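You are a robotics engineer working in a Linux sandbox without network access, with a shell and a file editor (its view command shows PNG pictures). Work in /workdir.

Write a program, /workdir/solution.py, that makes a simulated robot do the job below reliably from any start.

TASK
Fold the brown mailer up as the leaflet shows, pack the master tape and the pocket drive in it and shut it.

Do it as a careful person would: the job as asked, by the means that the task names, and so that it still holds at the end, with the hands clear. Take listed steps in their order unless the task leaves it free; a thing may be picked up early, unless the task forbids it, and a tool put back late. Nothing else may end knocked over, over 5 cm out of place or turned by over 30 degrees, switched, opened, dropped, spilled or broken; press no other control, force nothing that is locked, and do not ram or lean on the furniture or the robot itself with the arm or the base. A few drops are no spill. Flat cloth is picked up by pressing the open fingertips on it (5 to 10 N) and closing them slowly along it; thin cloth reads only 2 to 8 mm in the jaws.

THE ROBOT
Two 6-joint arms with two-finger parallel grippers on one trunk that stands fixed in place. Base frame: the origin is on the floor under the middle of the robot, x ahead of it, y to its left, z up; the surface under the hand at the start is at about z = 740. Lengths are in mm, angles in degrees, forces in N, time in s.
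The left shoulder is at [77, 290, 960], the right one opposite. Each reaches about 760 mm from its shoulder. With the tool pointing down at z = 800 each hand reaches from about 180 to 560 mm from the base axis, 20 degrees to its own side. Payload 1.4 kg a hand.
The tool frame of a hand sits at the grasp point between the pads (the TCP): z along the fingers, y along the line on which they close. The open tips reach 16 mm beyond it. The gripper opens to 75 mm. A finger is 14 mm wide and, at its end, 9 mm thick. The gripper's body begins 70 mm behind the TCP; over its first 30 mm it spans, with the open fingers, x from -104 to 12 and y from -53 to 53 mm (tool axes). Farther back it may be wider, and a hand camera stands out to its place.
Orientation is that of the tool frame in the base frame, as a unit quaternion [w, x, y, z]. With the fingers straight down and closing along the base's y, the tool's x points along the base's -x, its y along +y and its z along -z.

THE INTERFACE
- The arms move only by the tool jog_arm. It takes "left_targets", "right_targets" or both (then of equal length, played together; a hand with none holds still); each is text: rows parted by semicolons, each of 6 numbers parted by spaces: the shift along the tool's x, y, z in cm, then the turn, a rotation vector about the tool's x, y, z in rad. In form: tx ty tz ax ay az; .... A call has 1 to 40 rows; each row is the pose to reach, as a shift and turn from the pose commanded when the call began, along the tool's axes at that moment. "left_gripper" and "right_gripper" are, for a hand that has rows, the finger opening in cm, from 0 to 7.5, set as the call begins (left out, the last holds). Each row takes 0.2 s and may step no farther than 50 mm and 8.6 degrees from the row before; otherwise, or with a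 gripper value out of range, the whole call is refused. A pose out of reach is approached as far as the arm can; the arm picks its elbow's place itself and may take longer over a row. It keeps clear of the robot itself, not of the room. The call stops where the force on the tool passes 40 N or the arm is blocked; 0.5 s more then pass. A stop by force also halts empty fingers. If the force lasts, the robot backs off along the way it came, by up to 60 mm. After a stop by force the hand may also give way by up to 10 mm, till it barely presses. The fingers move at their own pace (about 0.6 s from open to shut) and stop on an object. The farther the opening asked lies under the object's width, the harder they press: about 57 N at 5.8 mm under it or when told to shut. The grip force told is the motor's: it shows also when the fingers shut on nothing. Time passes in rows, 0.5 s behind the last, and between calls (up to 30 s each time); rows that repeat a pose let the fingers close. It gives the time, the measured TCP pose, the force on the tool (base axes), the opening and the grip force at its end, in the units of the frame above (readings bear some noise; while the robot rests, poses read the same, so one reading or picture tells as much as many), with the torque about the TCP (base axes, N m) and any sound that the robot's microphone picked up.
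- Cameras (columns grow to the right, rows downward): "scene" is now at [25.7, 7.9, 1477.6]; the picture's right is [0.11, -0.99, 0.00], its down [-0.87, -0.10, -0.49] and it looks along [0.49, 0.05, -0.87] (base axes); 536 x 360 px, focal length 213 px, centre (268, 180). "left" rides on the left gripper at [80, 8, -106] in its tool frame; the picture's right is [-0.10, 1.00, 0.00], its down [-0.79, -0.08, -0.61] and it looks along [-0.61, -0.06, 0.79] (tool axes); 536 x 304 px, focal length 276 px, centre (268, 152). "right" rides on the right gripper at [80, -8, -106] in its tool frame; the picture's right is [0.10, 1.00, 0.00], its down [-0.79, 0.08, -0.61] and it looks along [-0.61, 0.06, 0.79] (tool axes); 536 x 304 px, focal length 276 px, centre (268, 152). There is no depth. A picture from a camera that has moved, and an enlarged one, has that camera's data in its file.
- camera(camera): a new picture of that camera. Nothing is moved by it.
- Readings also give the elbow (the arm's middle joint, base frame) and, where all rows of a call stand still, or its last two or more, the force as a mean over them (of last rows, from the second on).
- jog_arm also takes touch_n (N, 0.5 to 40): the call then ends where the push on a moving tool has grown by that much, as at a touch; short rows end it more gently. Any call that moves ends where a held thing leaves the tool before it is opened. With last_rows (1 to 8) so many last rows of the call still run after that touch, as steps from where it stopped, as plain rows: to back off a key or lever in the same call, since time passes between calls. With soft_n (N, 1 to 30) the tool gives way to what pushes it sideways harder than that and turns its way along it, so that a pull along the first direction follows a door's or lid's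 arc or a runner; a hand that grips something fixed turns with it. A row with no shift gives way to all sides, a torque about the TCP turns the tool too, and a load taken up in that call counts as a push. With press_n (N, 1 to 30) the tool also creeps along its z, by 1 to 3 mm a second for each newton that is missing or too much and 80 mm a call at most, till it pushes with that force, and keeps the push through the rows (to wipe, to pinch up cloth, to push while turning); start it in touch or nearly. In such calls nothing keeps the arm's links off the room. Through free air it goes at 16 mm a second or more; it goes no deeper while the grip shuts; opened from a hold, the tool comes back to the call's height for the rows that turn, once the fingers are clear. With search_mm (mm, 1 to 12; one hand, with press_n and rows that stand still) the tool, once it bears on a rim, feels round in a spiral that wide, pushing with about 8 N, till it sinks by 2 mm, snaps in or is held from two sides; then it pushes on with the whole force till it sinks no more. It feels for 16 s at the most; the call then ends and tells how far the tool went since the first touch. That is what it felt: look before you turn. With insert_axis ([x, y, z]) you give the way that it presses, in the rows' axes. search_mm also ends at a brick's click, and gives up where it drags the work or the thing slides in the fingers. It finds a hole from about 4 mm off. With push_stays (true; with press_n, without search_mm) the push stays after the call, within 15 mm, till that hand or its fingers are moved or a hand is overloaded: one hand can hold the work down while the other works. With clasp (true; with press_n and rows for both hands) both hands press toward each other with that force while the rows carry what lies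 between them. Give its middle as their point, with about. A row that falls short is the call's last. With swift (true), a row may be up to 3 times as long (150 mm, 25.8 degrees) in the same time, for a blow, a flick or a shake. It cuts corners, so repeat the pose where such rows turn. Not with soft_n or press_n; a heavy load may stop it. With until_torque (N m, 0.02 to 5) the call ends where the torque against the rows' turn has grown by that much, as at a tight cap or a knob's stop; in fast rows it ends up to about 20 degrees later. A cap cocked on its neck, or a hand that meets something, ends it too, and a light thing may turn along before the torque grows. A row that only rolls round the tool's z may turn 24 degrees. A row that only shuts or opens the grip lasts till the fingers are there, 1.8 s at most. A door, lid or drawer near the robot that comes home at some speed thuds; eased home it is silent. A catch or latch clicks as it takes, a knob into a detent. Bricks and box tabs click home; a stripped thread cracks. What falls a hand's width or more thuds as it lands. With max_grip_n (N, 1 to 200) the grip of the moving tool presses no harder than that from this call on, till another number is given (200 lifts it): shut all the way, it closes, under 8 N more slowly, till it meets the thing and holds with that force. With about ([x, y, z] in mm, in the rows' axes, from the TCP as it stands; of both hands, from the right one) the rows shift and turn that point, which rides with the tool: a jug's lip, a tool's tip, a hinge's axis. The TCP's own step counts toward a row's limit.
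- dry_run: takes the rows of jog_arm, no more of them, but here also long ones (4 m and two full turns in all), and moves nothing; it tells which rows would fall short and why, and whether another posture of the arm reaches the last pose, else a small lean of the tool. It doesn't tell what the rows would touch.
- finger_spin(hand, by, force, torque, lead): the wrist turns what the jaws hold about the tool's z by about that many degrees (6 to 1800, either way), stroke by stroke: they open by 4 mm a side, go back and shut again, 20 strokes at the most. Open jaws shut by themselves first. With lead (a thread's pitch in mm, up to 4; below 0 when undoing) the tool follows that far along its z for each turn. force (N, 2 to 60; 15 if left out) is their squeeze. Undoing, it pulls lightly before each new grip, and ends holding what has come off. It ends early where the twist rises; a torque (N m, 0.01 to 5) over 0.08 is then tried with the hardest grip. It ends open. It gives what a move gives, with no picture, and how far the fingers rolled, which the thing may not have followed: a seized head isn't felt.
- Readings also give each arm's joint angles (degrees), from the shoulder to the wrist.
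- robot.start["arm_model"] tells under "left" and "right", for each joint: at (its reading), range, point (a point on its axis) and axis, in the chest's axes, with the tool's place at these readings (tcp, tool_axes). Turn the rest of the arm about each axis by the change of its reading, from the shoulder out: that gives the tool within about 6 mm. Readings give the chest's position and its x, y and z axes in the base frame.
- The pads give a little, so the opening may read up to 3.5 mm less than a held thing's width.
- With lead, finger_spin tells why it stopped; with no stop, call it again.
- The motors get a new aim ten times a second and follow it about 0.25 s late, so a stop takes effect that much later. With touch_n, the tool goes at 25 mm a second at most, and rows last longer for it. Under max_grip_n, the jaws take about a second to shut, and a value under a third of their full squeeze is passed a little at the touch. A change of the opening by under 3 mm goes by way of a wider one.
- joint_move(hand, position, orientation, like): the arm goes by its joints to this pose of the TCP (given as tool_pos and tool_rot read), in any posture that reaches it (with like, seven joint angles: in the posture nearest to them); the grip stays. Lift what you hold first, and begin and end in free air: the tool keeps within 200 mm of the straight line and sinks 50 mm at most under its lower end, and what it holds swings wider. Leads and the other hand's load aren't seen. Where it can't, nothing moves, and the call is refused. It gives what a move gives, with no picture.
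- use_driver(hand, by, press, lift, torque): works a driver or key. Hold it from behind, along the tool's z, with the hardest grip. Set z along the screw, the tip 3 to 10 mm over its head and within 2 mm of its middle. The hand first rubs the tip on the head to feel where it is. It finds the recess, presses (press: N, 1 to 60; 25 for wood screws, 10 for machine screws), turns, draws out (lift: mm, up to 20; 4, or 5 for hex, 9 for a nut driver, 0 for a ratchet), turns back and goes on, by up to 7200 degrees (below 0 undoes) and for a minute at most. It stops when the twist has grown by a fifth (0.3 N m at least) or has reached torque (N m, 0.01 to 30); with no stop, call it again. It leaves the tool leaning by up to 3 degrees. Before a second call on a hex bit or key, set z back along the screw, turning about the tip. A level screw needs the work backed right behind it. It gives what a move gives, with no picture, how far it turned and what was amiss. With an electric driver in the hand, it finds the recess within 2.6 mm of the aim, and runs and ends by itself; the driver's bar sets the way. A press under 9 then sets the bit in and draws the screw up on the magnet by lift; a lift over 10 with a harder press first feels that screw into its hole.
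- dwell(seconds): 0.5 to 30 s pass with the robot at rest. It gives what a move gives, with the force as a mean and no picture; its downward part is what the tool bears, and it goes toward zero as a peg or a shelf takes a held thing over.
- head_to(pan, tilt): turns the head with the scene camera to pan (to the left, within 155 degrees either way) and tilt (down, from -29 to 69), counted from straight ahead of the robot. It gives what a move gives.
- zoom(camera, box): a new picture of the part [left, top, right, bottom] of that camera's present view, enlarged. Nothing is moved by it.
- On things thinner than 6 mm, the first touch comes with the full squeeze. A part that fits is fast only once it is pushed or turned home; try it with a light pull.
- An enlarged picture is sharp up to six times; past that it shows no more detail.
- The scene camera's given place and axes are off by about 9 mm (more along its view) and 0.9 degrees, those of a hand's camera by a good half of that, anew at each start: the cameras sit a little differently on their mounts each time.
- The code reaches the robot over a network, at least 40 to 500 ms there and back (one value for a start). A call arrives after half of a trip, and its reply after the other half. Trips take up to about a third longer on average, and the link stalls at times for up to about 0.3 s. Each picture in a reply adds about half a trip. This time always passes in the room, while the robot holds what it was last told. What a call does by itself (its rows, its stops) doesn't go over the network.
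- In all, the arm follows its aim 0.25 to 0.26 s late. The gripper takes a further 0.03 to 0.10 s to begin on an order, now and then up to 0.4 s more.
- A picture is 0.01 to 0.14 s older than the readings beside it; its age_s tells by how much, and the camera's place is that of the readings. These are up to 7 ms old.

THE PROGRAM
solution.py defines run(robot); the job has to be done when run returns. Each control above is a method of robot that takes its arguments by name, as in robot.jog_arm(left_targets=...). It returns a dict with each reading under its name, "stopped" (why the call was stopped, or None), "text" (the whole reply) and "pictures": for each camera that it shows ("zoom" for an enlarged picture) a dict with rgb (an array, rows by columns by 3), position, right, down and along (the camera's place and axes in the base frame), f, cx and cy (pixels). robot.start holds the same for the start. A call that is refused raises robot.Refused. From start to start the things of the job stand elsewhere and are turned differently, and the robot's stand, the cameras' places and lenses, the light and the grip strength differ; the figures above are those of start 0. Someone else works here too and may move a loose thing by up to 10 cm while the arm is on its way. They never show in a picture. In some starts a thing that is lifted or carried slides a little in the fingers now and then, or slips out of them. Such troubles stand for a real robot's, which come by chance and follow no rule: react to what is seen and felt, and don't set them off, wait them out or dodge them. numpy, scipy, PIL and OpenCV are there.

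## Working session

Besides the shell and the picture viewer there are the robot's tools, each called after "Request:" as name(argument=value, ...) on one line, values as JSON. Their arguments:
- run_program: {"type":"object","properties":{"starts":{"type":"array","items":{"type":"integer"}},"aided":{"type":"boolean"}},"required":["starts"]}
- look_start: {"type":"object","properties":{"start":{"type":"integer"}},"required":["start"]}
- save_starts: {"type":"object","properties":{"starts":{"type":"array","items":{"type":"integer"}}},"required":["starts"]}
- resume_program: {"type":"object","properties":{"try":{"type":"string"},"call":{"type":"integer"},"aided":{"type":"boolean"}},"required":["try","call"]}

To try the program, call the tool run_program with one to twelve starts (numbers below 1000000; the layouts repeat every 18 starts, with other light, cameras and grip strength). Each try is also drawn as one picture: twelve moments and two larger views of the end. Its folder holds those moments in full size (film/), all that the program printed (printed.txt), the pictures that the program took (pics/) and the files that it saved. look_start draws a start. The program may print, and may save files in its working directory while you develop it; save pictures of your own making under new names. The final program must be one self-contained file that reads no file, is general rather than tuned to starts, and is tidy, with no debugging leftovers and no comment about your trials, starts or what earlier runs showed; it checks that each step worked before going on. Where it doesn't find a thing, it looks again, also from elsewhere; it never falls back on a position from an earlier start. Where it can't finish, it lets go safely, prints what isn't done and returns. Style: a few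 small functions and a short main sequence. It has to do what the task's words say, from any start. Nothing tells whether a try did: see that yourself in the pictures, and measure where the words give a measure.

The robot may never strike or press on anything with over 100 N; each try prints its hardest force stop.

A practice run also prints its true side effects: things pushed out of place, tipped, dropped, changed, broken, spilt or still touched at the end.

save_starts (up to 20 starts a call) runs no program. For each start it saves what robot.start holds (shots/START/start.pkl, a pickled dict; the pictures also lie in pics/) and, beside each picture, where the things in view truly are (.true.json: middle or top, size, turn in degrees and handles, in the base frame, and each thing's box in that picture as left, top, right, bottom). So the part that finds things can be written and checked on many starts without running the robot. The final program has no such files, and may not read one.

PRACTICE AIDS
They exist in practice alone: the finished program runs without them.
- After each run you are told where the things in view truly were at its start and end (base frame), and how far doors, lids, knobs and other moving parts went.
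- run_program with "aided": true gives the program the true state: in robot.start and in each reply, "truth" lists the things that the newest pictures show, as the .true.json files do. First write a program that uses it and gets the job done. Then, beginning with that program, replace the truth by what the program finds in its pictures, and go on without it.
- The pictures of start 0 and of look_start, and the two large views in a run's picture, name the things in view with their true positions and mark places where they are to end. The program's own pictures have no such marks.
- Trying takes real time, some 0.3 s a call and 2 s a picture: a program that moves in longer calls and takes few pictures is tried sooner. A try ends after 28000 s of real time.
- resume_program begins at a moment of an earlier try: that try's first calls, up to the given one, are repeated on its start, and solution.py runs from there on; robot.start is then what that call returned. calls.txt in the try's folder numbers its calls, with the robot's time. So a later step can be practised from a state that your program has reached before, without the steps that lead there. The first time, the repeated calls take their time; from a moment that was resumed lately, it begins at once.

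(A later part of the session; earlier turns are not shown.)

Request:
run_program(starts=[12,30,48,66], aided=true)

```text
start 12: the program crashed; ended at 534 s after 227 calls; force stops 0; side effects: mailer lid is still touched; mailer right dust is still touched; mailer left side is still touched; mailer left inner is still touched; picture: runs/045_start12/film.png
truly, at the start (base frame, mm): brown mailer middle [378.0, 2.0, 741.0], turned -80.0 degrees; master tape middle [363.0, -278.0, 748.0], turned -73.0 degrees; brown mailer inside top [382.0, 3.0, 743.0], turned -80.0 degrees; pocket drive middle [552.0, -222.0, 748.0], turned 9.0 degrees; brown mailer left outer wall middle [358.0, 114.0, 741.0], turned to -0.0 degrees (shut 90.0, open 0.0); brown mailer left front ear middle [280.0, 89.0, 741.0], turned to -0.0 degrees (shut 90.0, open 0.0); brown mailer left wall top middle [352.0, 148.0, 741.0], turned to -0.0 degrees (shut 90.0, open 0.0); brown mailer left inner wall middle [346.0, 180.0, 741.0], turned to -0.0 degrees (shut 90.0, open 0.0); brown mailer front wall middle [298.0, -12.0, 741.0], turned to 0.0 degrees (shut 90.0, open 0.0); brown mailer left back ear middle [439.0, 117.0, 741.0], turned to 0.0 degrees (shut 90.0, open 0.0); brown mailer back wall middle [459.0, 17.0, 741.0], turned to -0.0 degrees (shut 90.0, open 0.0); brown mailer right inner wall middle [410.0, -176.0, 741.0], turned to -0.0 degrees (shut 90.0, open 0.0); brown mailer right front ear middle [317.0, -113.0, 741.0], turned to -0.0 degrees (shut 90.0, open 0.0); brown mailer right wall top middle [404.0, -143.0, 741.0], turned to -0.0 degrees (shut 90.0, open 0.0); brown mailer right outer wall middle [398.0, -110.0, 741.0], turned to -0.0 degrees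 (shut 90.0, open 0.0); brown mailer left lid wing middle [521.0, 124.0, 741.0], turned to 0.0 degrees (shut 90.0, open 0.0)
truly, at the end (base frame, mm): brown mailer middle [386.0, 22.0, 743.0], turned -90.0 degrees; master tape middle [345.0, -407.0, 748.0], turned -73.0 degrees; brown mailer inside top [390.0, 22.0, 745.0], turned -90.0 degrees; pocket drive middle [472.0, -403.0, 748.0], turned 8.0 degrees; brown mailer left inner wall middle [386.0, 95.0, 778.0], turned to 104.4 degrees (shut 90.0, open 0.0); brown mailer left outer wall middle [386.0, 105.0, 775.0], turned to 89.5 degrees (shut 90.0, open 0.0); brown mailer left front ear middle [355.0, 102.0, 775.0], turned to 89.4 degrees (shut 90.0, open 0.0); brown mailer right lid wing middle [440.0, -74.0, 854.0], turned to 0.1 degrees (shut 90.0, open 0.0); brown mailer left wall top middle [385.0, 101.0, 807.0], turned to 69.4 degrees (shut 90.0, open 0.0); brown mailer left back ear middle [417.0, 101.0, 776.0], turned to 89.4 degrees (shut 90.0, open 0.0); brown mailer right wall top middle [385.0, -59.0, 804.0], turned to 86.3 degrees (shut 90.0, open 0.0); brown mailer lid middle [441.0, 20.0, 855.0], turned to 4.3 degrees (shut 90.0, open 0.0); brown mailer right back ear middle [416.0, -59.0, 774.0], turned to 89.4 degrees (shut 90.0, open 0.0); brown mailer front wall middle [332.0, 22.0, 773.0], turned to 85.7 degrees (shut 90.0, open 0.0); brown mailer right inner wall middle [385.0, -55.0, 774.0], turned to 93.0 degrees (shut 90.0, open 0.0); brown mailer right outer wall middle [385.0, -62.0, 773.0], turned to 89.5 degrees (shut 90.0, open 0.0)
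truly, parts that move: brown mailer left outer wall turns from 90 (shut) to 0 (open) degrees: -0 at the start, -0 to 91.2 on the way, 89.5 at the end; brown mailer left front ear turns from 90 (shut) to 0 (open) degrees: -0 at the start, -19.6 to 170.3 on the way, 89.4 at the end; brown mailer left wall top turns from 90 (shut) to 0 (open) degrees: -0 at the start, -0.2 to 83.8 on the way, 69.4 at the end; brown mailer left inner wall turns from 90 (shut) to 0 (open) degrees: -0 at the start, -0 to 106.3 on the way, 104.4 at the end; brown mailer front wall turns from 90 (shut) to 0 (open) degrees: 0 at the start, 0 to 145.2 on the way, 85.7 at the end; brown mailer left back ear turns from 90 (shut) to 0 (open) degrees: 0 at the start, -1.8 to 148.8 on the way, 89.4 at the end; brown mailer back wall turns from 90 (shut) to 0 (open) degrees: -0 at the start, -0 to 88.3 on the way, 87 at the end; brown mailer right inner wall turns from 90 (shut) to 0 (open) degrees: -0 at the start, -0.1 to 110.4 on the way, 93 at the end
Traceback (most recent call last):
  File "solution.py", line 1216, in run
    fold_side(job, side)
    ~~~~~~~~~^^^^^^^^^^^
  File "solution.py", line 1196, in fold_side
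    squeeze_home(job, side)
    ~~~~~~~~~~~~^^^^^^^^^^^
  File "solution.py", line 1176, in squeeze_home
    job.go(side, *[at((side * (80 + gap / 12), -10, height), R, (-3, -6, 0, -3)[VAR] * Z)] * 2, grip=gap)
    ~~~~~~^^^^^^^^^^^^^^^^^^^^^^^^^^^^^^^^^^^^^^^^^^^^^^^^^^^^^^^^^^^^^^^^^^^^^^^^^^^^^^^^^^^^^^^^^^^^^^^
  File "solution.py", line 524, in go
    return self.hands.move({side: way}, self.box, **options)
           ~~~~~~~~~~~~~~~^^^^^^^^^^^^^^^^^^^^^^^^^^^^^^^^^^
  File "solution.py", line 237, in move
    raise Failed('a move was cut short')
<run_path>.Failed: a move was cut short

start 30: the program ran to its end; ended at 612 s after 288 calls; force stops 0; side effects: none; picture: runs/045_start30/film.png
truly, at the start (base frame, mm): brown mailer middle [378.0, 2.0, 741.0], turned -80.0 degrees; master tape middle [363.0, -278.0, 748.0], turned -73.0 degrees; brown mailer inside top [382.0, 3.0, 743.0], turned -80.0 degrees; pocket drive middle [552.0, -222.0, 748.0], turned 9.0 degrees; green synth lead middle [378.0, 412.0, 743.0]; red synth lead middle [378.0, 501.0, 743.0]; green plug middle [473.0, 433.0, 746.0], turned -90.0 degrees; red plug middle [473.0, 480.0, 746.0], turned -90.0 degrees; green plug middle [473.0, 391.0, 746.0], turned -90.0 degrees; red plug middle [473.0, 522.0, 746.0], turned -90.0 degrees; brown mailer right inner wall middle [410.0, -176.0, 741.0], turned to -0.0 degrees (shut 90.0, open 0.0); white plug middle [474.0, 569.0, 746.0], turned -90.0 degrees; brown mailer right front ear middle [317.0, -113.0, 741.0], turned to -0.0 degrees (shut 90.0, open 0.0); brown mailer right wall top middle [404.0, -143.0, 741.0], turned to -0.0 degrees (shut 90.0, open 0.0); brown mailer right outer wall middle [398.0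, -110.0, 741.0], turned to -0.0 degrees (shut 90.0, open 0.0); brown mailer right back ear middle [475.0, -84.0, 741.0], turned to 0.0 degrees (shut 90.0, open 0.0)
truly, at the end (base frame, mm): brown mailer middle [390.0, 34.0, 741.0], turned -86.0 degrees; master tape middle [393.0, 34.0, 751.0], turned 95.0 degrees; brown mailer inside top [394.0, 34.0, 743.0], turned -86.0 degrees; pocket drive middle [389.0, 33.0, 768.0], turned 94.0 degrees; brown mailer left lid wing middle [446.0, 132.0, 852.0], turned to 8.0 degrees (shut 90.0, open 0.0); brown mailer left wall top middle [385.0, 114.0, 803.0], turned to 78.4 degrees (shut 90.0, open 0.0); brown mailer left front ear middle [353.0, 112.0, 772.0], turned to 89.4 degrees (shut 90.0, open 0.0); brown mailer left outer wall middle [384.0, 117.0, 772.0], turned to 89.6 degrees (shut 90.0, open 0.0); brown mailer left inner wall middle [385.0, 110.0, 774.0], turned to 100.8 degrees (shut 90.0, open 0.0); green synth lead middle [378.0, 412.0, 743.0]; brown mailer left back ear middle [417.0, 116.0, 773.0], turned to 89.4 degrees (shut 90.0, open 0.0); brown mailer right lid wing middle [460.0, -56.0, 852.0], turned to 0.1 degrees (shut 90.0, open 0.0); brown mailer right wall top middle [395.0, -46.0, 803.0], turned to 86.5 degrees (shut 90.0, open 0.0); green plug middle [473.0, 391.0, 746.0], turned -90.0 degrees; brown mailer tuck flap middle [464.0, 39.0, 928.0], turned to -0.1 degrees (shut 90.0, open 0.0); brown mailer right front ear middle [363.0, -48.0, 772.0], turned to 89.4 degrees (shut 90.0, open 0.0)
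truly, parts that move: brown mailer right inner wall turns from 90 (shut) to 0 (open) degrees: -0 at the start, -0.1 to 110.8 on the way, 92.8 at the end; brown mailer right front ear turns from 90 (shut) to 0 (open) degrees: -0 at the start, -21.4 to 169.7 on the way, 89.4 at the end; brown mailer right wall top turns from 90 (shut) to 0 (open) degrees: -0 at the start, -0.3 to 98.1 on the way, 86.5 at the end; brown mailer right outer wall turns from 90 (shut) to 0 (open) degrees: -0 at the start, -0.1 to 90.4 on the way, 89.5 at the end; brown mailer right back ear turns from 90 (shut) to 0 (open) degrees: 0 at the start, -1 to 135.4 on the way, 89.4 at the end; brown mailer left inner wall turns from 90 (shut) to 0 (open) degrees: -0 at the start, -0 to 111.4 on the way, 100.8 at the end; brown mailer left wall top turns from 90 (shut) to 0 (open) degrees: -0 at the start, -0.1 to 83.4 on the way, 78.4 at the end; brown mailer left outer wall turns from 90 (shut) to 0 (open) degrees: -0 at the start, -0 to 91.4 on the way, 89.6 at the end

start 48: the program ran to its end; ended at 428 s after 210 calls; force stops 0; side effects: mailer right inner is still touched; picture: runs/045_start48/film.png
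truly, at the start (base frame, mm): brown mailer middle [378.0, 2.0, 741.0], turned -80.0 degrees; master tape middle [363.0, -278.0, 748.0], turned -73.0 degrees; brown mailer inside top [382.0, 3.0, 743.0], turned -80.0 degrees; pocket drive middle [552.0, -222.0, 748.0], turned 9.0 degrees; brown mailer right inner wall middle [410.0, -176.0, 741.0], turned to -0.0 degrees (shut 90.0, open 0.0); brown mailer right wall top middle [404.0, -143.0, 741.0], turned to -0.0 degrees (shut 90.0, open 0.0); brown mailer right outer wall middle [398.0, -110.0, 741.0], turned to -0.0 degrees (shut 90.0, open 0.0); brown mailer right front ear middle [317.0, -113.0, 741.0], turned to -0.0 degrees (shut 90.0, open 0.0); brown mailer left front ear middle [280.0, 89.0, 741.0], turned to -0.0 degrees (shut 90.0, open 0.0); brown mailer front wall middle [298.0, -12.0, 741.0], turned to 0.0 degrees (shut 90.0, open 0.0); brown mailer left outer wall middle [358.0, 114.0, 741.0], turned to -0.0 degrees (shut 90.0, open 0.0); brown mailer left wall top middle [352.0, 148.0, 741.0], turned to -0.0 degrees (shut 90.0, open 0.0); brown mailer right back ear middle [475.0, -84.0, 741.0], turned to 0.0 degrees (shut 90.0, open 0.0); brown mailer left inner wall middle [346.0, 180.0, 741.0], turned to -0.0 degrees (shut 90.0, open 0.0); brown mailer left back ear middle [439.0, 117.0, 741.0], turned to 0.0 degrees (shut 90.0, open 0.0); brown mailer back wall middle [459.0, 17.0, 741.0], turned to -0.0 degrees (shut 90.0, open 0.0)
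truly, at the end (base frame, mm): brown mailer middle [382.0, 11.0, 741.0], turned -89.0 degrees; brown mailer inside top [386.0, 12.0, 743.0], turned -89.0 degrees; brown mailer right front ear middle [353.0, -69.0, 772.0], turned to 89.4 degrees (shut 90.0, open 0.0); brown mailer right inner wall middle [383.0, -53.0, 779.0], turned to 85.8 degrees (shut 90.0, open 0.0); brown mailer right outer wall middle [384.0, -73.0, 772.0], turned to 88.2 degrees (shut 90.0, open 0.0); brown mailer right wall top middle [384.0, -70.0, 804.0], turned to 66.7 degrees (shut 90.0, open 0.0); brown mailer right back ear middle [418.0, -68.0, 774.0], turned to 89.0 degrees (shut 90.0, open 0.0); brown mailer front wall middle [328.0, 10.0, 772.0], turned to 85.8 degrees (shut 90.0, open 0.0); brown mailer back wall middle [438.0, 13.0, 772.0], turned to 80.5 degrees (shut 90.0, open 0.0); brown mailer right lid wing middle [453.0, -81.0, 851.0], turned to 0.1 degrees (shut 90.0, open 0.0); brown mailer lid middle [451.0, 13.0, 851.0], turned to 0.5 degrees (shut 90.0, open 0.0); brown mailer left front ear middle [349.0, 88.0, 772.0], turned to 97.0 degrees (shut 90.0, open 0.0); brown mailer left back ear middle [414.0, 95.0, 774.0], turned to 83.7 degrees (shut 90.0, open 0.0); brown mailer left outer wall middle [379.0, 125.0, 742.0], turned to 0.3 degrees (shut 90.0, open 0.0); brown mailer tuck flap middle [463.0, 13.0, 927.0], turned to -0.1 degrees (shut 90.0, open 0.0); brown mailer left lid wing middle [446.0, 107.0, 852.0], turned to 8.6 degrees (shut 90.0, open 0.0)
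truly, parts that move: brown mailer right inner wall turns from 90 (shut) to 0 (open) degrees: -0 at the start, -0 to 111.5 on the way, 85.8 at the end; brown mailer right wall top turns from 90 (shut) to 0 (open) degrees: -0 at the start, -0.1 to 97.9 on the way, 66.7 at the end; brown mailer right outer wall turns from 90 (shut) to 0 (open) degrees: -0 at the start, -0.1 to 90.6 on the way, 88.2 at the end; brown mailer right front ear turns from 90 (shut) to 0 (open) degrees: -0 at the start, -19.1 to 169.5 on the way, 89.4 at the end; brown mailer left front ear turns from 90 (shut) to 0 (open) degrees: -0 at the start, -19.1 to 170.2 on the way, 97 at the end; brown mailer front wall turns from 90 (shut) to 0 (open) degrees: 0 at the start, 0 to 145.2 on the way, 85.8 at the end; brown mailer left outer wall turns from 90 (shut) to 0 (open) degrees: -0 at the start, -0 to 1 on the way, 0.3 at the end; brown mailer left wall top turns from 90 (shut) to 0 (open) degrees: -0 at the start, -0 to 0.2 on the way, 0.2 at the end

start 66: the program crashed; ended at 393 s after 186 calls; force stops 0; side effects: mailer lid is still touched; mailer left dust is still touched; mailer right inner is still touched; picture: runs/045_start66/film.png
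truly, at the start (base frame, mm): brown mailer middle [378.0, 2.0, 741.0], turned -80.0 degrees; master tape middle [363.0, -278.0, 748.0], turned -73.0 degrees; brown mailer inside top [382.0, 3.0, 743.0], turned -80.0 degrees; pocket drive middle [552.0, -222.0, 748.0], turned 9.0 degrees; green synth lead middle [378.0, 412.0, 743.0]; red synth lead middle [378.0, 501.0, 743.0]; green plug middle [473.0, 433.0, 746.0], turned -90.0 degrees; red plug middle [473.0, 480.0, 746.0], turned -90.0 degrees; green plug middle [473.0, 391.0, 746.0], turned -90.0 degrees; red plug middle [473.0, 522.0, 746.0], turned -90.0 degrees; brown mailer right inner wall middle [410.0, -176.0, 741.0], turned to -0.0 degrees (shut 90.0, open 0.0); brown mailer right front ear middle [317.0, -113.0, 741.0], turned to -0.0 degrees (shut 90.0, open 0.0); brown mailer right wall top middle [404.0, -143.0, 741.0], turned to -0.0 degrees (shut 90.0, open 0.0); white plug middle [474.0, 569.0, 746.0], turned -90.0 degrees; brown mailer right outer wall middle [398.0, -110.0, 741.0], turned to -0.0 degrees (shut 90.0, open 0.0); brown mailer right back ear middle [475.0, -84.0, 741.0], turned to 0.0 degrees (shut 90.0, open 0.0)
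truly, at the end (base frame, mm): brown mailer middle [378.0, 22.0, 743.0], turned -89.0 degrees; master tape middle [339.0, -404.0, 748.0], turned -73.0 degrees; brown mailer inside top [382.0, 22.0, 744.0], turned -89.0 degrees; brown mailer right front ear middle [348.0, -58.0, 774.0], turned to 89.4 degrees (shut 90.0, open 0.0); brown mailer right inner wall middle [379.0, -52.0, 777.0], turned to 104.9 degrees (shut 90.0, open 0.0); brown mailer right outer wall middle [379.0, -61.0, 774.0], turned to 89.6 degrees (shut 90.0, open 0.0); brown mailer left lid wing middle [430.0, 118.0, 853.0], turned to 0.0 degrees (shut 90.0, open 0.0); brown mailer right wall top middle [378.0, -57.0, 806.0], turned to 70.8 degrees (shut 90.0, open 0.0); brown mailer right back ear middle [409.0, -57.0, 774.0], turned to 89.4 degrees (shut 90.0, open 0.0); brown mailer left back ear middle [407.0, 106.0, 772.0], turned to 83.2 degrees (shut 90.0, open 0.0); brown mailer lid middle [432.0, 24.0, 854.0], turned to 2.3 degrees (shut 90.0, open 0.0); brown mailer front wall middle [324.0, 22.0, 772.0], turned to 86.0 degrees (shut 90.0, open 0.0); brown mailer back wall middle [431.0, 23.0, 774.0], turned to 87.3 degrees (shut 90.0, open 0.0); brown mailer right lid wing middle [433.0, -70.0, 855.0], turned to 0.2 degrees (shut 90.0, open 0.0); brown mailer left front ear middle [345.0, 99.0, 772.0], turned to 97.7 degrees (shut 90.0, open 0.0); brown mailer tuck flap middle [431.0, 25.0, 931.0], turned to 0.1 degrees (shut 90.0, open 0.0)
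truly, parts that move: brown mailer right inner wall turns from 90 (shut) to 0 (open) degrees: -0 at the start, -0.1 to 104.9 on the way, 104.9 at the end; brown mailer right front ear turns from 90 (shut) to 0 (open) degrees: -0 at the start, -20.6 to 169.9 on the way, 89.4 at the end; brown mailer right wall top turns from 90 (shut) to 0 (open) degrees: -0 at the start, -0.4 to 97.9 on the way, 70.8 at the end; brown mailer right outer wall turns from 90 (shut) to 0 (open) degrees: -0 at the start, -0.1 to 90.4 on the way, 89.6 at the end; brown mailer right back ear turns from 90 (shut) to 0 (open) degrees: 0 at the start, -1.1 to 145.3 on the way, 89.4 at the end; brown mailer left inner wall turns from 90 (shut) to 0 (open) degrees: -0 at the start, -0 to 0.1 on the way, 0 at the end; brown mailer left wall top turns from 90 (shut) to 0 (open) degrees: -0 at the start, -0 to 0.3 on the way, 0.2 at the end; brown mailer left outer wall turns from 90 (shut) to 0 (open) degrees: -0 at the start, -0 to 1 on the way, 0.5 at the end
Traceback (most recent call last):
  File "solution.py", line 1216, in run
    fold_side(job, side)
    ~~~~~~~~~^^^^^^^^^^^
  File "solution.py", line 1196, in fold_side
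    squeeze_home(job, side)
    ~~~~~~~~~~~~^^^^^^^^^^^
  File "solution.py", line 1176, in squeeze_home
    job.go(side, *[at((side * (80 + gap / 12), -10, height), R, (-3, -6, 0, -3)[VAR] * Z)] * 2, grip=gap)
    ~~~~~~^^^^^^^^^^^^^^^^^^^^^^^^^^^^^^^^^^^^^^^^^^^^^^^^^^^^^^^^^^^^^^^^^^^^^^^^^^^^^^^^^^^^^^^^^^^^^^^
  File "solution.py", line 524, in go
    return self.hands.move({side: way}, self.box, **options)
           ~~~~~~~~~~~~~~~^^^^^^^^^^^^^^^^^^^^^^^^^^^^^^^^^^
  File "solution.py", line 237, in move
    raise Failed('a move was cut short')
<run_path>.Failed: a move was cut short
```

```bash
cd /workdir; for s in 30; do echo == $s; awk '/MARK earsleft/{p=1} p' runs/045_start$s/log.txt | cut -c1-215; done
```

```text
== 30
MARK earsleft 162
held      #167 t=402 box [383  29 742] -89/0 fw=86 bw=88 l=2 L [-59.3  46.4  85.1] F [ -0.7   1.  -15.2] op 2.3 LIMIT {'left': (30, [2.0, 55.0, 51.0, 88.0, 34.0, -86.0])}
look      #168 fit 0.93 box [375.7  24.5 740.7] -88.5 err [-7.3 -4.5] 0.5 tilt 0 fw=85(86) bw=89(88) rfe=97(97?) rbe=77(77) lfe=99(98) lbe=86(85) llw=25(-0)
touch     #171 t=410 box [383  29 742] -89/0 row=1 R [215.9 -26.4  -2.5] F [-5.5  0.  -3.4] op 0.0 L [-59.3  51.5  85.3] F [ -0.6   1.1 -15.3] op 2.3
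lift      #172 t=413 box [382  30 741] -89/0 row=41 R [160.2 -27.7  97.6] F [-2.   0.1  0.1] op 0.0 L [-59.5  52.8  85.4] F [ -0.5   1.  -15.2] op 2.3
look      #175 fit 0.94 box [375.4  25.1 740.7] -88.9 err [-6.6 -4.9] 0.1 tilt 0 fw=84(86) bw=88(87) rfe=97(97?) rbe=77(77) row=11(13?) lfe=99(98) lbe=86(85) llw=25(0)
roll 37 23 #177 t=424 box [382  30 741] -89/0 row=41 rwt=11 riw=11 fw=86? bw=87 R [201.5 -14.3  71. ] F [-1.3  0.  -0.9] op 61.7
roll 76 23 #178 t=427 box [382  30 741] -89/0 row=84 rwt=5 riw=4 fw=86? bw=87 R [126.4  -8.8 101.2] F [-1.2  0.4 -0.9] op 61.9
roll 90 55 #179 t=428 box [382  30 741] -89/0 row=90 rwt=39 riw=14 fw=86? bw=87 R [85.9 -8.5 83.4] F [-1.9 -0.1 -2.8] op 61.8
roll 90 103 #180 t=430 box [382  30 741] -89/0 row=90 rwt=95 riw=11 fw=86 bw=87 R [77.  -9.  52.4] F [ 0.2 -0.4 -3. ] op 61.9
roll 90 152 #181 t=431 box [382  30 741] -89/0 row=90 rwt=98 riw=62 fw=86 bw=87 R [ 91.7 -11.7  28.8] F [ 2.  -0.1 -3. ] op 62.1
shut46 clicks 0 #182 t=432 box [382  29 741] -89/0 row=89 rwt=98 riw=63 fw=86 bw=87 R [ 81.9 -16.8  21.4] F [ 1.4 -0.6 -1.9] op 46.3
shut32 clicks 0 #183 t=434 box [383  29 741] -88/0 row=89 rwt=98 riw=63 fw=86 bw=87 R [ 77.3 -15.9  21.5] F [ 1.7 -0.2 -3.1] op 32.3
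shut22 clicks 0 #185 t=435 box [383  28 741] -88/0 row=89 rwt=96 riw=65 fw=86 bw=87 R [ 74.1 -15.6  21.6] F [ 1.7  0.7 -4.9] op 23.0
shut14 clicks 0 #186 t=437 box [383  28 741] -88/0 row=90 rwt=73 riw=99 fw=86 bw=87 R [ 78.4 -15.5  21.4] F [ 0.8  1.4 -6.9] op 15.0
shut0 clicks 0 #188 t=438 box [383  29 741] -88/0 row=90 rwt=70 riw=110 fw=86 bw=87 R [ 80.3 -16.2  21.3] F [ 0.3  1.4 -7.4] op 8.5
  TEXT#191 heard: click
stroke clicks 1 #191 t=444 box [383  28 741] -88/0 row=90 rwt=88 riw=92 fw=86 bw=87 R [ 80.3 -15.7  19.5] F [  0.8  -0.2 -11.7] op 9.7
eased     #192 t=446 box [383  28 741] -88/0 row=90 rwt=88 riw=92 fw=86 bw=87 R [ 79.5 -16.4  18.9] F [ 0.4  1.  -0.1] op 8.6
one hand  #198 t=455 box [383  28 742] -88/0 row=90 rwt=88 riw=92 fw=86 bw=87 R [ 79.9 -16.3  18.9] F [ 0.2  0.8 -0.1] op 8.6
open clicks 1 #199 t=457 box [383  28 741] -88/0 row=90 rwt=87 riw=92 fw=86 bw=87 R [ 80.7 -15.8  19.1] F [-0.1  0.3 -0.2] op 39.7
look      #203 fit 0.89 box [376.3  23.2 740.7] -88.2 err [-6.7 -4.8] -0.2 tilt 0 fw=84(86?) bw=87(87?) rfe=97(89) rbe=81(89?) row=88(90) rwt=90(87) riw=90(92?) lfe=99(98) lbe=86(85) llw=24(8)
MARK sideright 203
held      #208 t=474 box [386  29 742] -89/0 fw=86 bw=88 l=4 R [58.2 56.7 93.7] F [ -0.2  -0.5 -15.3] op 1.8
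look      #209 fit 0.92 box [379.1  24.  740.7] -88.6 err [-6.9 -5. ] 0.4 tilt 0 fw=84(86) bw=88(88) rfe=98(89) rbe=82(89) row=89(90) rwt=90(87) riw=89(92) lfe=98(98) lbe=86(85) llw=21(8)
touch     #212 t=482 box [386  29 742] -89/0 low=1 L [-217.5  -25.9   -3.4] F [ 6.   0.3 -3.8] op 0.0 R [57.9 54.1 93.8] F [ -0.   -0.6 -15.1] op 1.8
lift      #213 t=485 box [385  28 742] -88/0 low=44 L [-162.2  -27.4   97.6] F [ 2.1  0.2 -0.2] op 0.0 R [58.  54.  93.7] F [ -0.1  -0.5 -15.2] op 1.8
look      #216 fit 0.91 box [378.6  23.3 740.7] -88.3 err [-6.4 -4.7] -0.3 tilt 0 fw=84(86) bw=88(87) rfe=97(89) rbe=82(89) row=89(90) rwt=90(87) riw=89(92) lfe=98(98) lbe=85(85) llw=15(8) low=13(15?)
roll 38 23 #218 t=496 box [385  28 742] -88/0 low=45 lwt=10 liw=9 fw=86? bw=87 L [-199.5  -14.1   73.5] F [ 1.1  0.1 -1.3] op 61.5
roll 77 23 #219 t=498 box [384  26 741] -87/0 low=56 lwt=14 liw=14 fw=86? bw=86 L [-163.1  -12.8   94.2] F [ 7.1  1.7 -3.4] op 60.3
roll 90 55 #220 t=499 box [385  17 741] -87/0 low=69 lwt=64 liw=16 fw=86? bw=83 L [-93.7 -10.3  79.4] F [ 3.8  0.  -2.7] op 61.7
roll 90 103 #221 t=501 box [385  17 741] -87/0 low=82 lwt=83 liw=20 fw=86? bw=84 L [-70.6 -11.5  58. ] F [ 1.2  3.4 -8.2] op 61.5
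roll 90 152 #222 t=502 box [385  17 741] -87/0 low=91 lwt=60 liw=53 fw=85 bw=84? L [-63.3 -11.2  51.8] F [ -0.9  10.4 -19.7] op 61.5
shut46 clicks 1 #223 t=504 box [386  19 741] -88/0 low=91 lwt=54 liw=62 fw=85 bw=84? L [-49.6  -2.5  47.7] F [ -2.3   4.3 -12. ] op 45.9
shut32 clicks 1 #224 t=505 box [386  19 741] -88/0 low=89 lwt=75 liw=97 fw=85 bw=86 L [-74.8 -14.2  21.1] F [-2.4 -1.3 -0.4] op 32.4
shut22 clicks 1 #226 t=506 box [384  24 741] -89/0 low=89 lwt=74 liw=98 fw=85 bw=86 L [-74.9 -16.4  19.5] F [-1.9 -0.1 -2.8] op 22.2
shut14 clicks 1 #227 t=508 box [384  24 741] -89/0 low=90 lwt=71 liw=104 fw=85 bw=86 L [-73.3 -15.9  19. ] F [-1.5  0.8 -4.2] op 12.3
shut0 clicks 1 #229 t=509 box [384  26 741] -90/0 low=90 lwt=69 liw=111 fw=85 bw=86 L [-76.3 -16.2  18.2] F [-1.1  0.4 -4.1] op 8.6
stroke clicks 1 #232 t=515 box [384  26 741] -90/0 low=90 lwt=69 liw=111 fw=85 bw=86? L [-74.7 -16.8  30.6] F [  1.3   6.1 -21.5] op 8.5
eased     #233 t=517 box [383  26 741] -89/0 low=90 lwt=69 liw=111 fw=85 bw=86? L [-75.6 -18.   32.4] F [ 0.2  1.7 -2.3] op 8.5
one hand  #239 t=526 box [384  25 742] -89/0 low=90 lwt=69 liw=111 fw=85 bw=84 L [-75.1 -18.   32.4] F [ 0.1  1.6 -2.1] op 8.5
front in  #242 t=534 box [395  29 742] -81/0 low=90 lwt=68 liw=107 fw=85 bw=84 L [-75.2 -17.3  33.7] F [ 0.2  0.6 -0.9] op 13.8 R [ 41.8 -49.7  49.7] F [-1.4  1.3 -1.7] op 0.0
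stroke2 clicks 1 #245 t=539 box [395  35 743] -84/1 low=90 lwt=79 liw=101 fw=85 bw=84 L [-81.5 -19.   19.1] F [ -0.1   1.4 -12.2] op 10.7
eased     #246 t=541 box [397  34 745] -86/3 low=90 lwt=78 liw=102 fw=86 bw=84 L [-82.1 -15.   22. ] F [ 0.2 -0.1 -0.9] op 8.9
open clicks 1 #250 t=548 box [391  34 741] -86/0 low=90 lwt=77 liw=102 fw=86 bw=84 L [-84.  -16.8  21. ] F [ 0.  -0.2 -0. ] op 39.6
look      #254 fit 0.96 box [384.   28.3 740.7] -85.6 err [-6.  -5.7] 0.4 tilt 0 fw=83(86?) bw=85(84?) rfe=98(89) rbe=83(89?) row=89(90) rwt=90(87) riw=89(93?) lfe=98(89) lbe=86(89) llw=13(12) low=88(90) lwt=90(77) 
MARK sideleft 254
item master tape [341.0, -401.0, 748.0] -73.0 0 False
item master tape [341.0, -401.0, 748.0] -73.0 0 False
gripped   #260 t=565 box [390  34 741] -86/0  R [430.6 -81.6   8.2] F [-0.3  0.1 -1.1] op 56.5
lowered   #264 t=577 box [390  34 741] -86/0 l=-0 fw=86 R [-1.3  1.8 19.3] F [ 0.2  0.5 -1.5] op 56.5
packed    #267 t=581 box [390  34 741] -86/0 l=-1 fw=86 R [  1.3 -24.7 117.4] F [ 0.3 -0.2  1.1] op 63.7
look      #269 fit 0.96 box [383.1  28.6 740.7] -86.2 err [-6.9 -5.4] -0.2 tilt 0 fw=83(86?) bw=83(83?) rfe=97(89) rbe=83(89?) row=89(90) rwt=90(86) riw=89(93?) lfe=97(89) lbe=86(89) llw=8(8) low=88(90) lwt=90(78) l
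item master tape [393.0, 34.0, 751.0] 95.0 0 False
[0.2 3.  2.5]
item pocket drive [476.0, -400.0, 748.0] 8.0 0 False
item pocket drive [476.0, -400.0, 748.0] 8.0 0 False
gripped   #277 t=594 box [390  34 741] -86/0  R [438.   57.2   7.4] F [-0.  -0.  -0.1] op 44.9
lowered   #281 t=603 box [390  34 741] -86/0 l=-1 fw=86 R [-1.8  1.3 32.6] F [ 0.2  0.4 -0.4] op 44.9
packed    #284 t=607 box [390  34 741] -86/0 l=-1 fw=86 R [ -0.3 -24.4 118. ] F [ 0.3 -0.3  0.8] op 51.8
look      #286 fit 0.96 box [383.1  28.7 740.7] -86.3 err [-6.9 -5.3] -0.3 tilt 0 fw=83(86?) bw=83(83?) rfe=98(89) rbe=83(89?) row=89(90) rwt=90(86) riw=90(93?) lfe=97(89) lbe=86(89?) llw=8(8) low=89(90) lwt=91(78) 
item pocket drive [389.0, 33.0, 768.0] 94.0 0 False
[ 0.9 -1.1 20. ]
MARK packed 288
```

View /workdir/runs/045_start30/film.png

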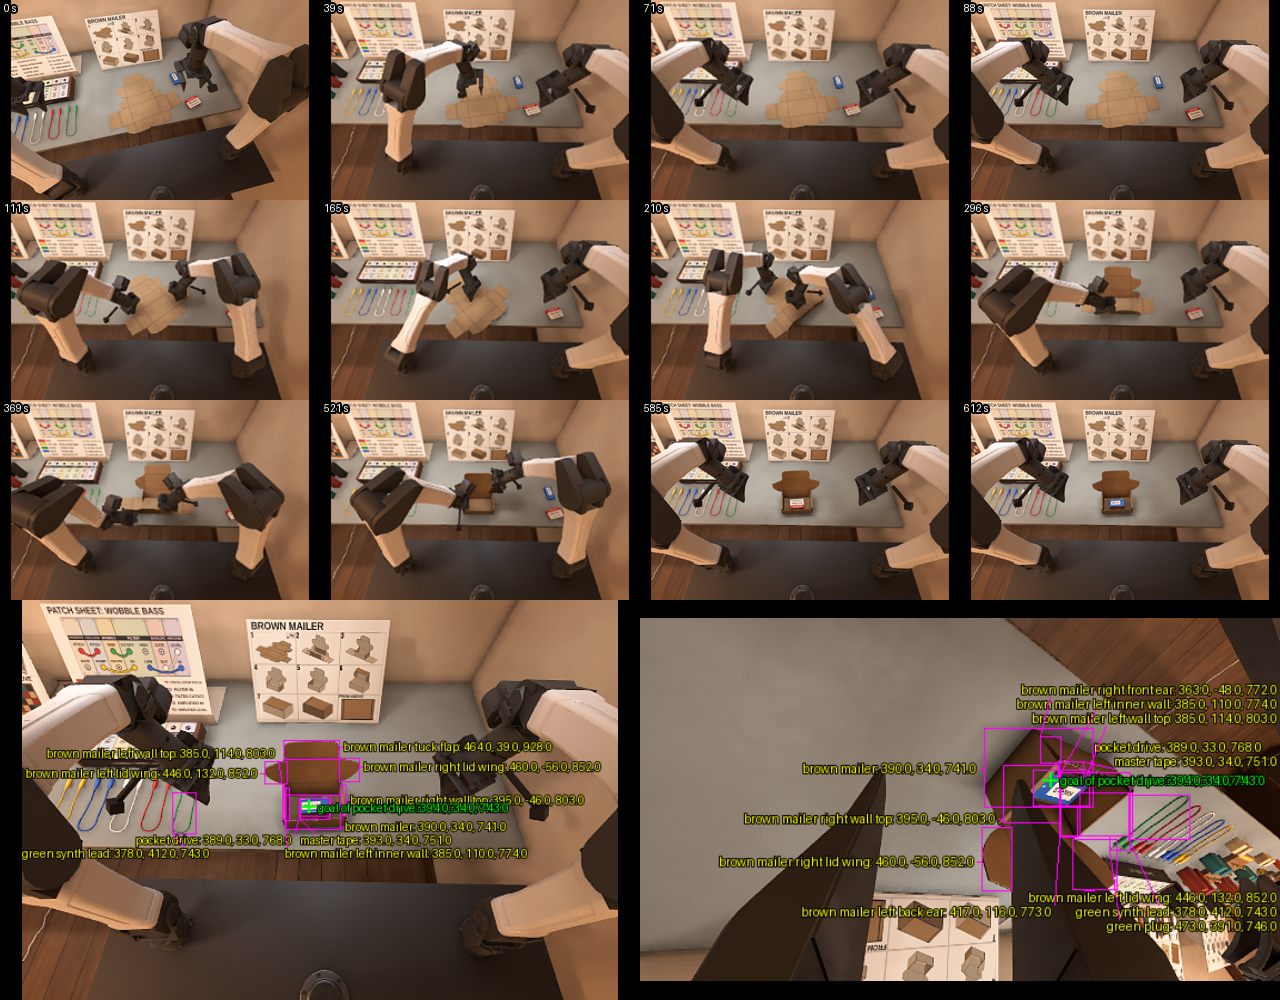

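```bash
cd /workdir; for s in 12 48 66; do echo == $s; awk '/MARK earsleft/{p=1} p' runs/045_start$s/log.txt | grep -v '^look\|^touch\|^lift' | cut -c1-200; done
```

```text
== 12
MARK earsleft 162
held      #167 t=422 box [386  26 742] -91/0 fw=86 bw=88 l=3 L [-58.5  49.7  87.7] F [ -0.6   0.8 -14.9] op 2.2 LIMIT {'left': (55, [2.0, 59.0, 43.0, 88.0, 34.0, -87.0])}
roll 38 23 #177 t=446 box [385  26 741] -91/0 row=42 rwt=12 riw=11 fw=86? bw=87 R [198.  -11.8  71.4] F [-0.9 -0.4  0.4] op 62.2
roll 77 23 #178 t=448 box [385  26 742] -91/0 row=84 rwt=6 riw=4 fw=86? bw=87 R [126.2  -9.4  99.5] F [-0.5 -0.7  0.7] op 62.5
roll 90 55 #179 t=450 box [385  26 741] -91/0 row=90 rwt=39 riw=14 fw=86? bw=87 R [86.  -9.2 81.9] F [-1.4 -0.6 -1.7] op 62.4
roll 90 103 #180 t=451 box [385  26 741] -91/0 row=90 rwt=96 riw=11 fw=86 bw=87 R [77.3 -9.6 50.1] F [ 0.8 -1.2 -1.3] op 62.6
roll 90 152 #181 t=453 box [385  26 741] -91/0 row=90 rwt=98 riw=62 fw=86 bw=87 R [ 92.1 -11.3  27.2] F [ 2.2 -0.4 -1.8] op 62.8
shut46 clicks 0 #182 t=454 box [386  26 742] -91/0 row=89 rwt=97 riw=56 fw=86 bw=87 R [ 79.2 -10.6  27. ] F [ 1.4 -0.9 -0.2] op 46.4
shut32 clicks 0 #183 t=455 box [386  26 741] -91/0 row=89 rwt=98 riw=62 fw=86 bw=87 R [ 76.8 -11.4  25.7] F [ 1.4 -0.1 -1.5] op 31.3
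shut22 clicks 0 #185 t=457 box [386  25 741] -90/0 row=89 rwt=98 riw=63 fw=86 bw=87 R [ 74.1 -10.6  25.9] F [ 1.1  0.9 -3.5] op 22.3
shut14 clicks 0 #186 t=459 box [386  25 741] -90/0 row=89 rwt=88 riw=76 fw=86 bw=87 R [ 74.3 -11.   26. ] F [ 1.   1.4 -4.9] op 19.0
shut0 clicks 0 #188 t=460 box [386  25 741] -90/0 row=90 rwt=70 riw=110 fw=86 bw=87 R [ 78.9 -11.6  27.1] F [-0.2  1.8 -6.7] op 8.2
  TEXT#191 heard: click
stroke clicks 1 #191 t=467 box [386  25 741] -90/0 row=90 rwt=87 riw=93 fw=86 bw=87 R [ 80. -13.  24.] F [  0.5   0.2 -13.6] op 9.5
eased     #192 t=468 box [386  25 741] -90/0 row=90 rwt=87 riw=93 fw=86 bw=87 R [ 79.4 -14.1  22.5] F [ 0.4 -0.   0.8] op 8.8
one hand  #198 t=478 box [386  25 742] -90/0 row=90 rwt=87 riw=93 fw=86 bw=87 R [ 79.6 -14.2  22.8] F [ 0.3 -0.   0.6] op 8.8
open clicks 1 #199 t=480 box [386  25 741] -90/0 row=90 rwt=87 riw=93 fw=86 bw=87 R [ 79.3 -14.   23. ] F [ 0.1 -0.  -0. ] op 39.6
MARK sideright 203
held      #208 t=497 box [386  25 742] -90/0 fw=86 bw=87 l=4 R [57.6 55.  92.2] F [  0.3  -0.9 -15.1] op 1.9
roll 38 23 #218 t=520 box [386  25 741] -90/0 low=41 lwt=13 liw=12 fw=86? bw=87 L [-199.5  -11.8   71.5] F [ 1.3 -0.4  0.2] op 61.2
roll 77 23 #219 t=522 box [384  23 741] -88/0 low=57 lwt=13 liw=14 fw=86? bw=87 L [-163.8  -10.6   95.2] F [ 7.4  1.1 -2.9] op 60.6
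roll 90 55 #220 t=524 box [384  14 741] -89/0 low=73 lwt=58 liw=14 fw=86? bw=87? L [-90.6  -7.5  82.3] F [ 2.7 -0.1 -2.7] op 61.7
roll 90 103 #221 t=526 box [384  14 741] -89/0 low=81 lwt=84 liw=20 fw=86? bw=87? L [-72.1  -8.5  59. ] F [ 1.3  2.9 -8. ] op 61.9
roll 90 152 #222 t=527 box [384  14 741] -89/0 low=91 lwt=53 liw=64 fw=86? bw=87? L [-60.1   2.   48.9] F [-3.5  3.4 -9.7] op 62.0
shut46 clicks 1 #223 t=529 box [385  16 741] -90/0 low=91 lwt=50 liw=70 fw=86 bw=87? L [-53.4   5.9  47.6] F [-2.9  0.9 -5.9] op 46.1
shut32 clicks 1 #224 t=530 box [385  16 741] -90/0 low=88 lwt=73 liw=87 fw=86? bw=87? L [-68.6  -1.6  31.2] F [-2.1 -1.4 -0.8] op 32.5
shut22 clicks 1 #226 t=531 box [385  16 741] -90/0 low=89 lwt=78 liw=93 fw=86 bw=87? L [-69.5  -4.8  27.4] F [-1.8 -0.4 -1.8] op 22.5
STOPPED stopped in row 2 (left hand): the held thing left the tool; the commanded pose is now the measured one
== 48
MARK earsleft 162
held      #167 t=363 box [379  21 742] -89/0 fw=86 bw=87 l=2 L [-60.   43.6  84.5] F [ -0.5   1.3 -15.1] op 2.3 LIMIT {'left': (27, [2.0, 55.0, 51.0, 88.0, 34.0, -85.0])}
roll 37 23 #177 t=382 box [378  21 741] -89/0 row=43 rwt=11 riw=10 fw=86? bw=86 R [199.5 -12.2  71.4] F [-1.1 -0.3 -0.6] op 61.7
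roll 76 23 #178 t=385 box [378  21 741] -89/0 row=85 rwt=5 riw=4 fw=86? bw=86 R [126.7  -9.5  98.8] F [-0.8 -0.2  0.5] op 62.1
roll 90 55 #179 t=386 box [378  21 741] -89/0 row=90 rwt=38 riw=13 fw=86? bw=86 R [87.7 -9.3 82.1] F [-2.  -0.3 -2.5] op 62.1
roll 90 103 #180 t=387 box [378  21 741] -89/0 row=90 rwt=94 riw=11 fw=85 bw=86 R [ 77.7 -10.1  51.1] F [-0.  -0.4 -2.7] op 62.2
roll 90 152 #181 t=388 box [378  21 741] -89/0 row=89 rwt=97 riw=62 fw=86 bw=86 R [ 93.1 -12.5  27.1] F [ 1.9 -0.2 -2.3] op 62.5
shut46 clicks 0 #182 t=389 box [378  19 741] -88/0 row=88 rwt=94 riw=51 fw=86 bw=86 R [79.5 -9.8 31.4] F [ 0.7  0.2 -0.2] op 46.5
shut32 clicks 0 #183 t=390 box [378  19 741] -88/0 row=89 rwt=94 riw=54 fw=86 bw=86 R [75.  -7.2 32.1] F [ 1.2  0.5 -1.3] op 32.4
shut22 clicks 0 #185 t=391 box [378  19 741] -88/0 row=90 rwt=98 riw=61 fw=86 bw=86 R [76.4 -7.2 30.4] F [ 0.5  0.9 -2.6] op 22.0
shut14 clicks 0 #186 t=393 box [378  19 741] -88/0 row=90 rwt=91 riw=71 fw=86 bw=87 R [76.6 -7.7 30.3] F [ 0.1  2.1 -4.5] op 18.7
shut0 clicks 0 #188 t=394 box [378  19 741] -88/0 row=90 rwt=84 riw=81 fw=86 bw=87 R [77.4 -7.7 30.7] F [-0.   2.1 -4.9] op 16.5
stroke clicks 0 #191 t=400 box [377  19 741] -89/0 row=89 rwt=76 riw=95 fw=86 bw=86 R [ 78.4 -10.   24.7] F [  0.5  -0.2 -13.2] op 16.0
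eased     #192 t=401 box [377  20 742] -89/0 row=90 rwt=69 riw=111 fw=86 bw=86 R [ 81.1 -10.4  23.7] F [ 0.1 -0.4  0.7] op 8.8
one hand  #198 t=409 box [377  20 742] -89/0 row=90 rwt=69 riw=111 fw=86 bw=86 R [ 80.8 -10.6  23.6] F [ 0.  -0.4  0.6] op 8.8
front in  #201 t=415 box [386  16 742] -94/0 row=90 rwt=72 riw=103 fw=89 bw=81 R [81.7 -9.3 24. ] F [-0.2 -0.3  0.1] op 14.2 L [-40.5 -50.4  48. ] F [ 0.5  0.8 -0. ] op 0.2
stroke2 clicks 0 #204 t=420 box [386  17 742] -94/0 row=90 rwt=70 riw=107 fw=90 bw=81 R [ 81.6 -13.2  21.4] F [  0.4  -0.2 -12.4] op 12.5
eased     #205 t=421 box [385  17 743] -91/1 row=90 rwt=69 riw=111 fw=90 bw=81 R [83.  -9.6 21.1] F [-0.4 -0.8  1. ] op 8.5
open clicks 0 #209 t=428 box [382  11 741] -89/0 row=88 rwt=67 riw=86 fw=86 bw=80 R [81.4 -9.6 21.2] F [ 0.1 -0.1  0.1] op 40.3
== 66
MARK earsleft 162
held      #167 t=362 box [377  24 742] -89/0 fw=86 bw=87 l=3 L [-57.7  46.9  86. ] F [ -0.4   1.1 -15.3] op 2.2 LIMIT {'left': (8, [2.0, 51.0, 57.0, 88.0, 34.0, -86.0])}
roll 37 23 #177 t=381 box [377  24 741] -89/0 row=41 rwt=12 riw=11 fw=86? bw=87 R [200.6 -14.2  70.3] F [-1.1 -0.1 -0.3] op 61.4
roll 76 23 #178 t=384 box [377  24 741] -89/0 row=86 rwt=4 riw=3 fw=86? bw=87 R [124.6  -7.2 100.7] F [-0.6 -0.5  0.5] op 61.5
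roll 90 55 #179 t=385 box [377  24 741] -89/0 row=90 rwt=39 riw=14 fw=86? bw=87 R [86.1 -7.1 83.3] F [-1.9 -0.6 -2.2] op 61.5
roll 90 103 #180 t=386 box [377  24 741] -89/0 row=90 rwt=96 riw=11 fw=86 bw=87 R [77.3 -7.8 52.1] F [-0.2 -0.5 -2.8] op 61.7
roll 90 152 #181 t=387 box [377  24 741] -89/0 row=90 rwt=98 riw=62 fw=86 bw=87 R [ 91.1 -11.9  28.3] F [ 1.9 -0.4 -2.7] op 61.7
shut46 clicks 0 #182 t=388 box [376  23 741] -89/0 row=89 rwt=98 riw=56 fw=86 bw=87 R [ 79.8 -12.3  27.6] F [ 1.1 -0.2 -1.3] op 45.6
shut32 clicks 0 #183 t=389 box [376  23 741] -89/0 row=89 rwt=98 riw=61 fw=86 bw=87 R [ 76.5 -12.5  26.2] F [ 1.1  0.3 -2.3] op 31.8
shut22 clicks 0 #185 t=391 box [376  23 741] -89/0 row=89 rwt=92 riw=70 fw=86 bw=87 R [ 73.2 -13.4  24.2] F [ 1.3  0.6 -2.9] op 22.4
STOPPED stopped in row 2 (right hand): the held thing left the tool; the commanded pose is now the measured one
```

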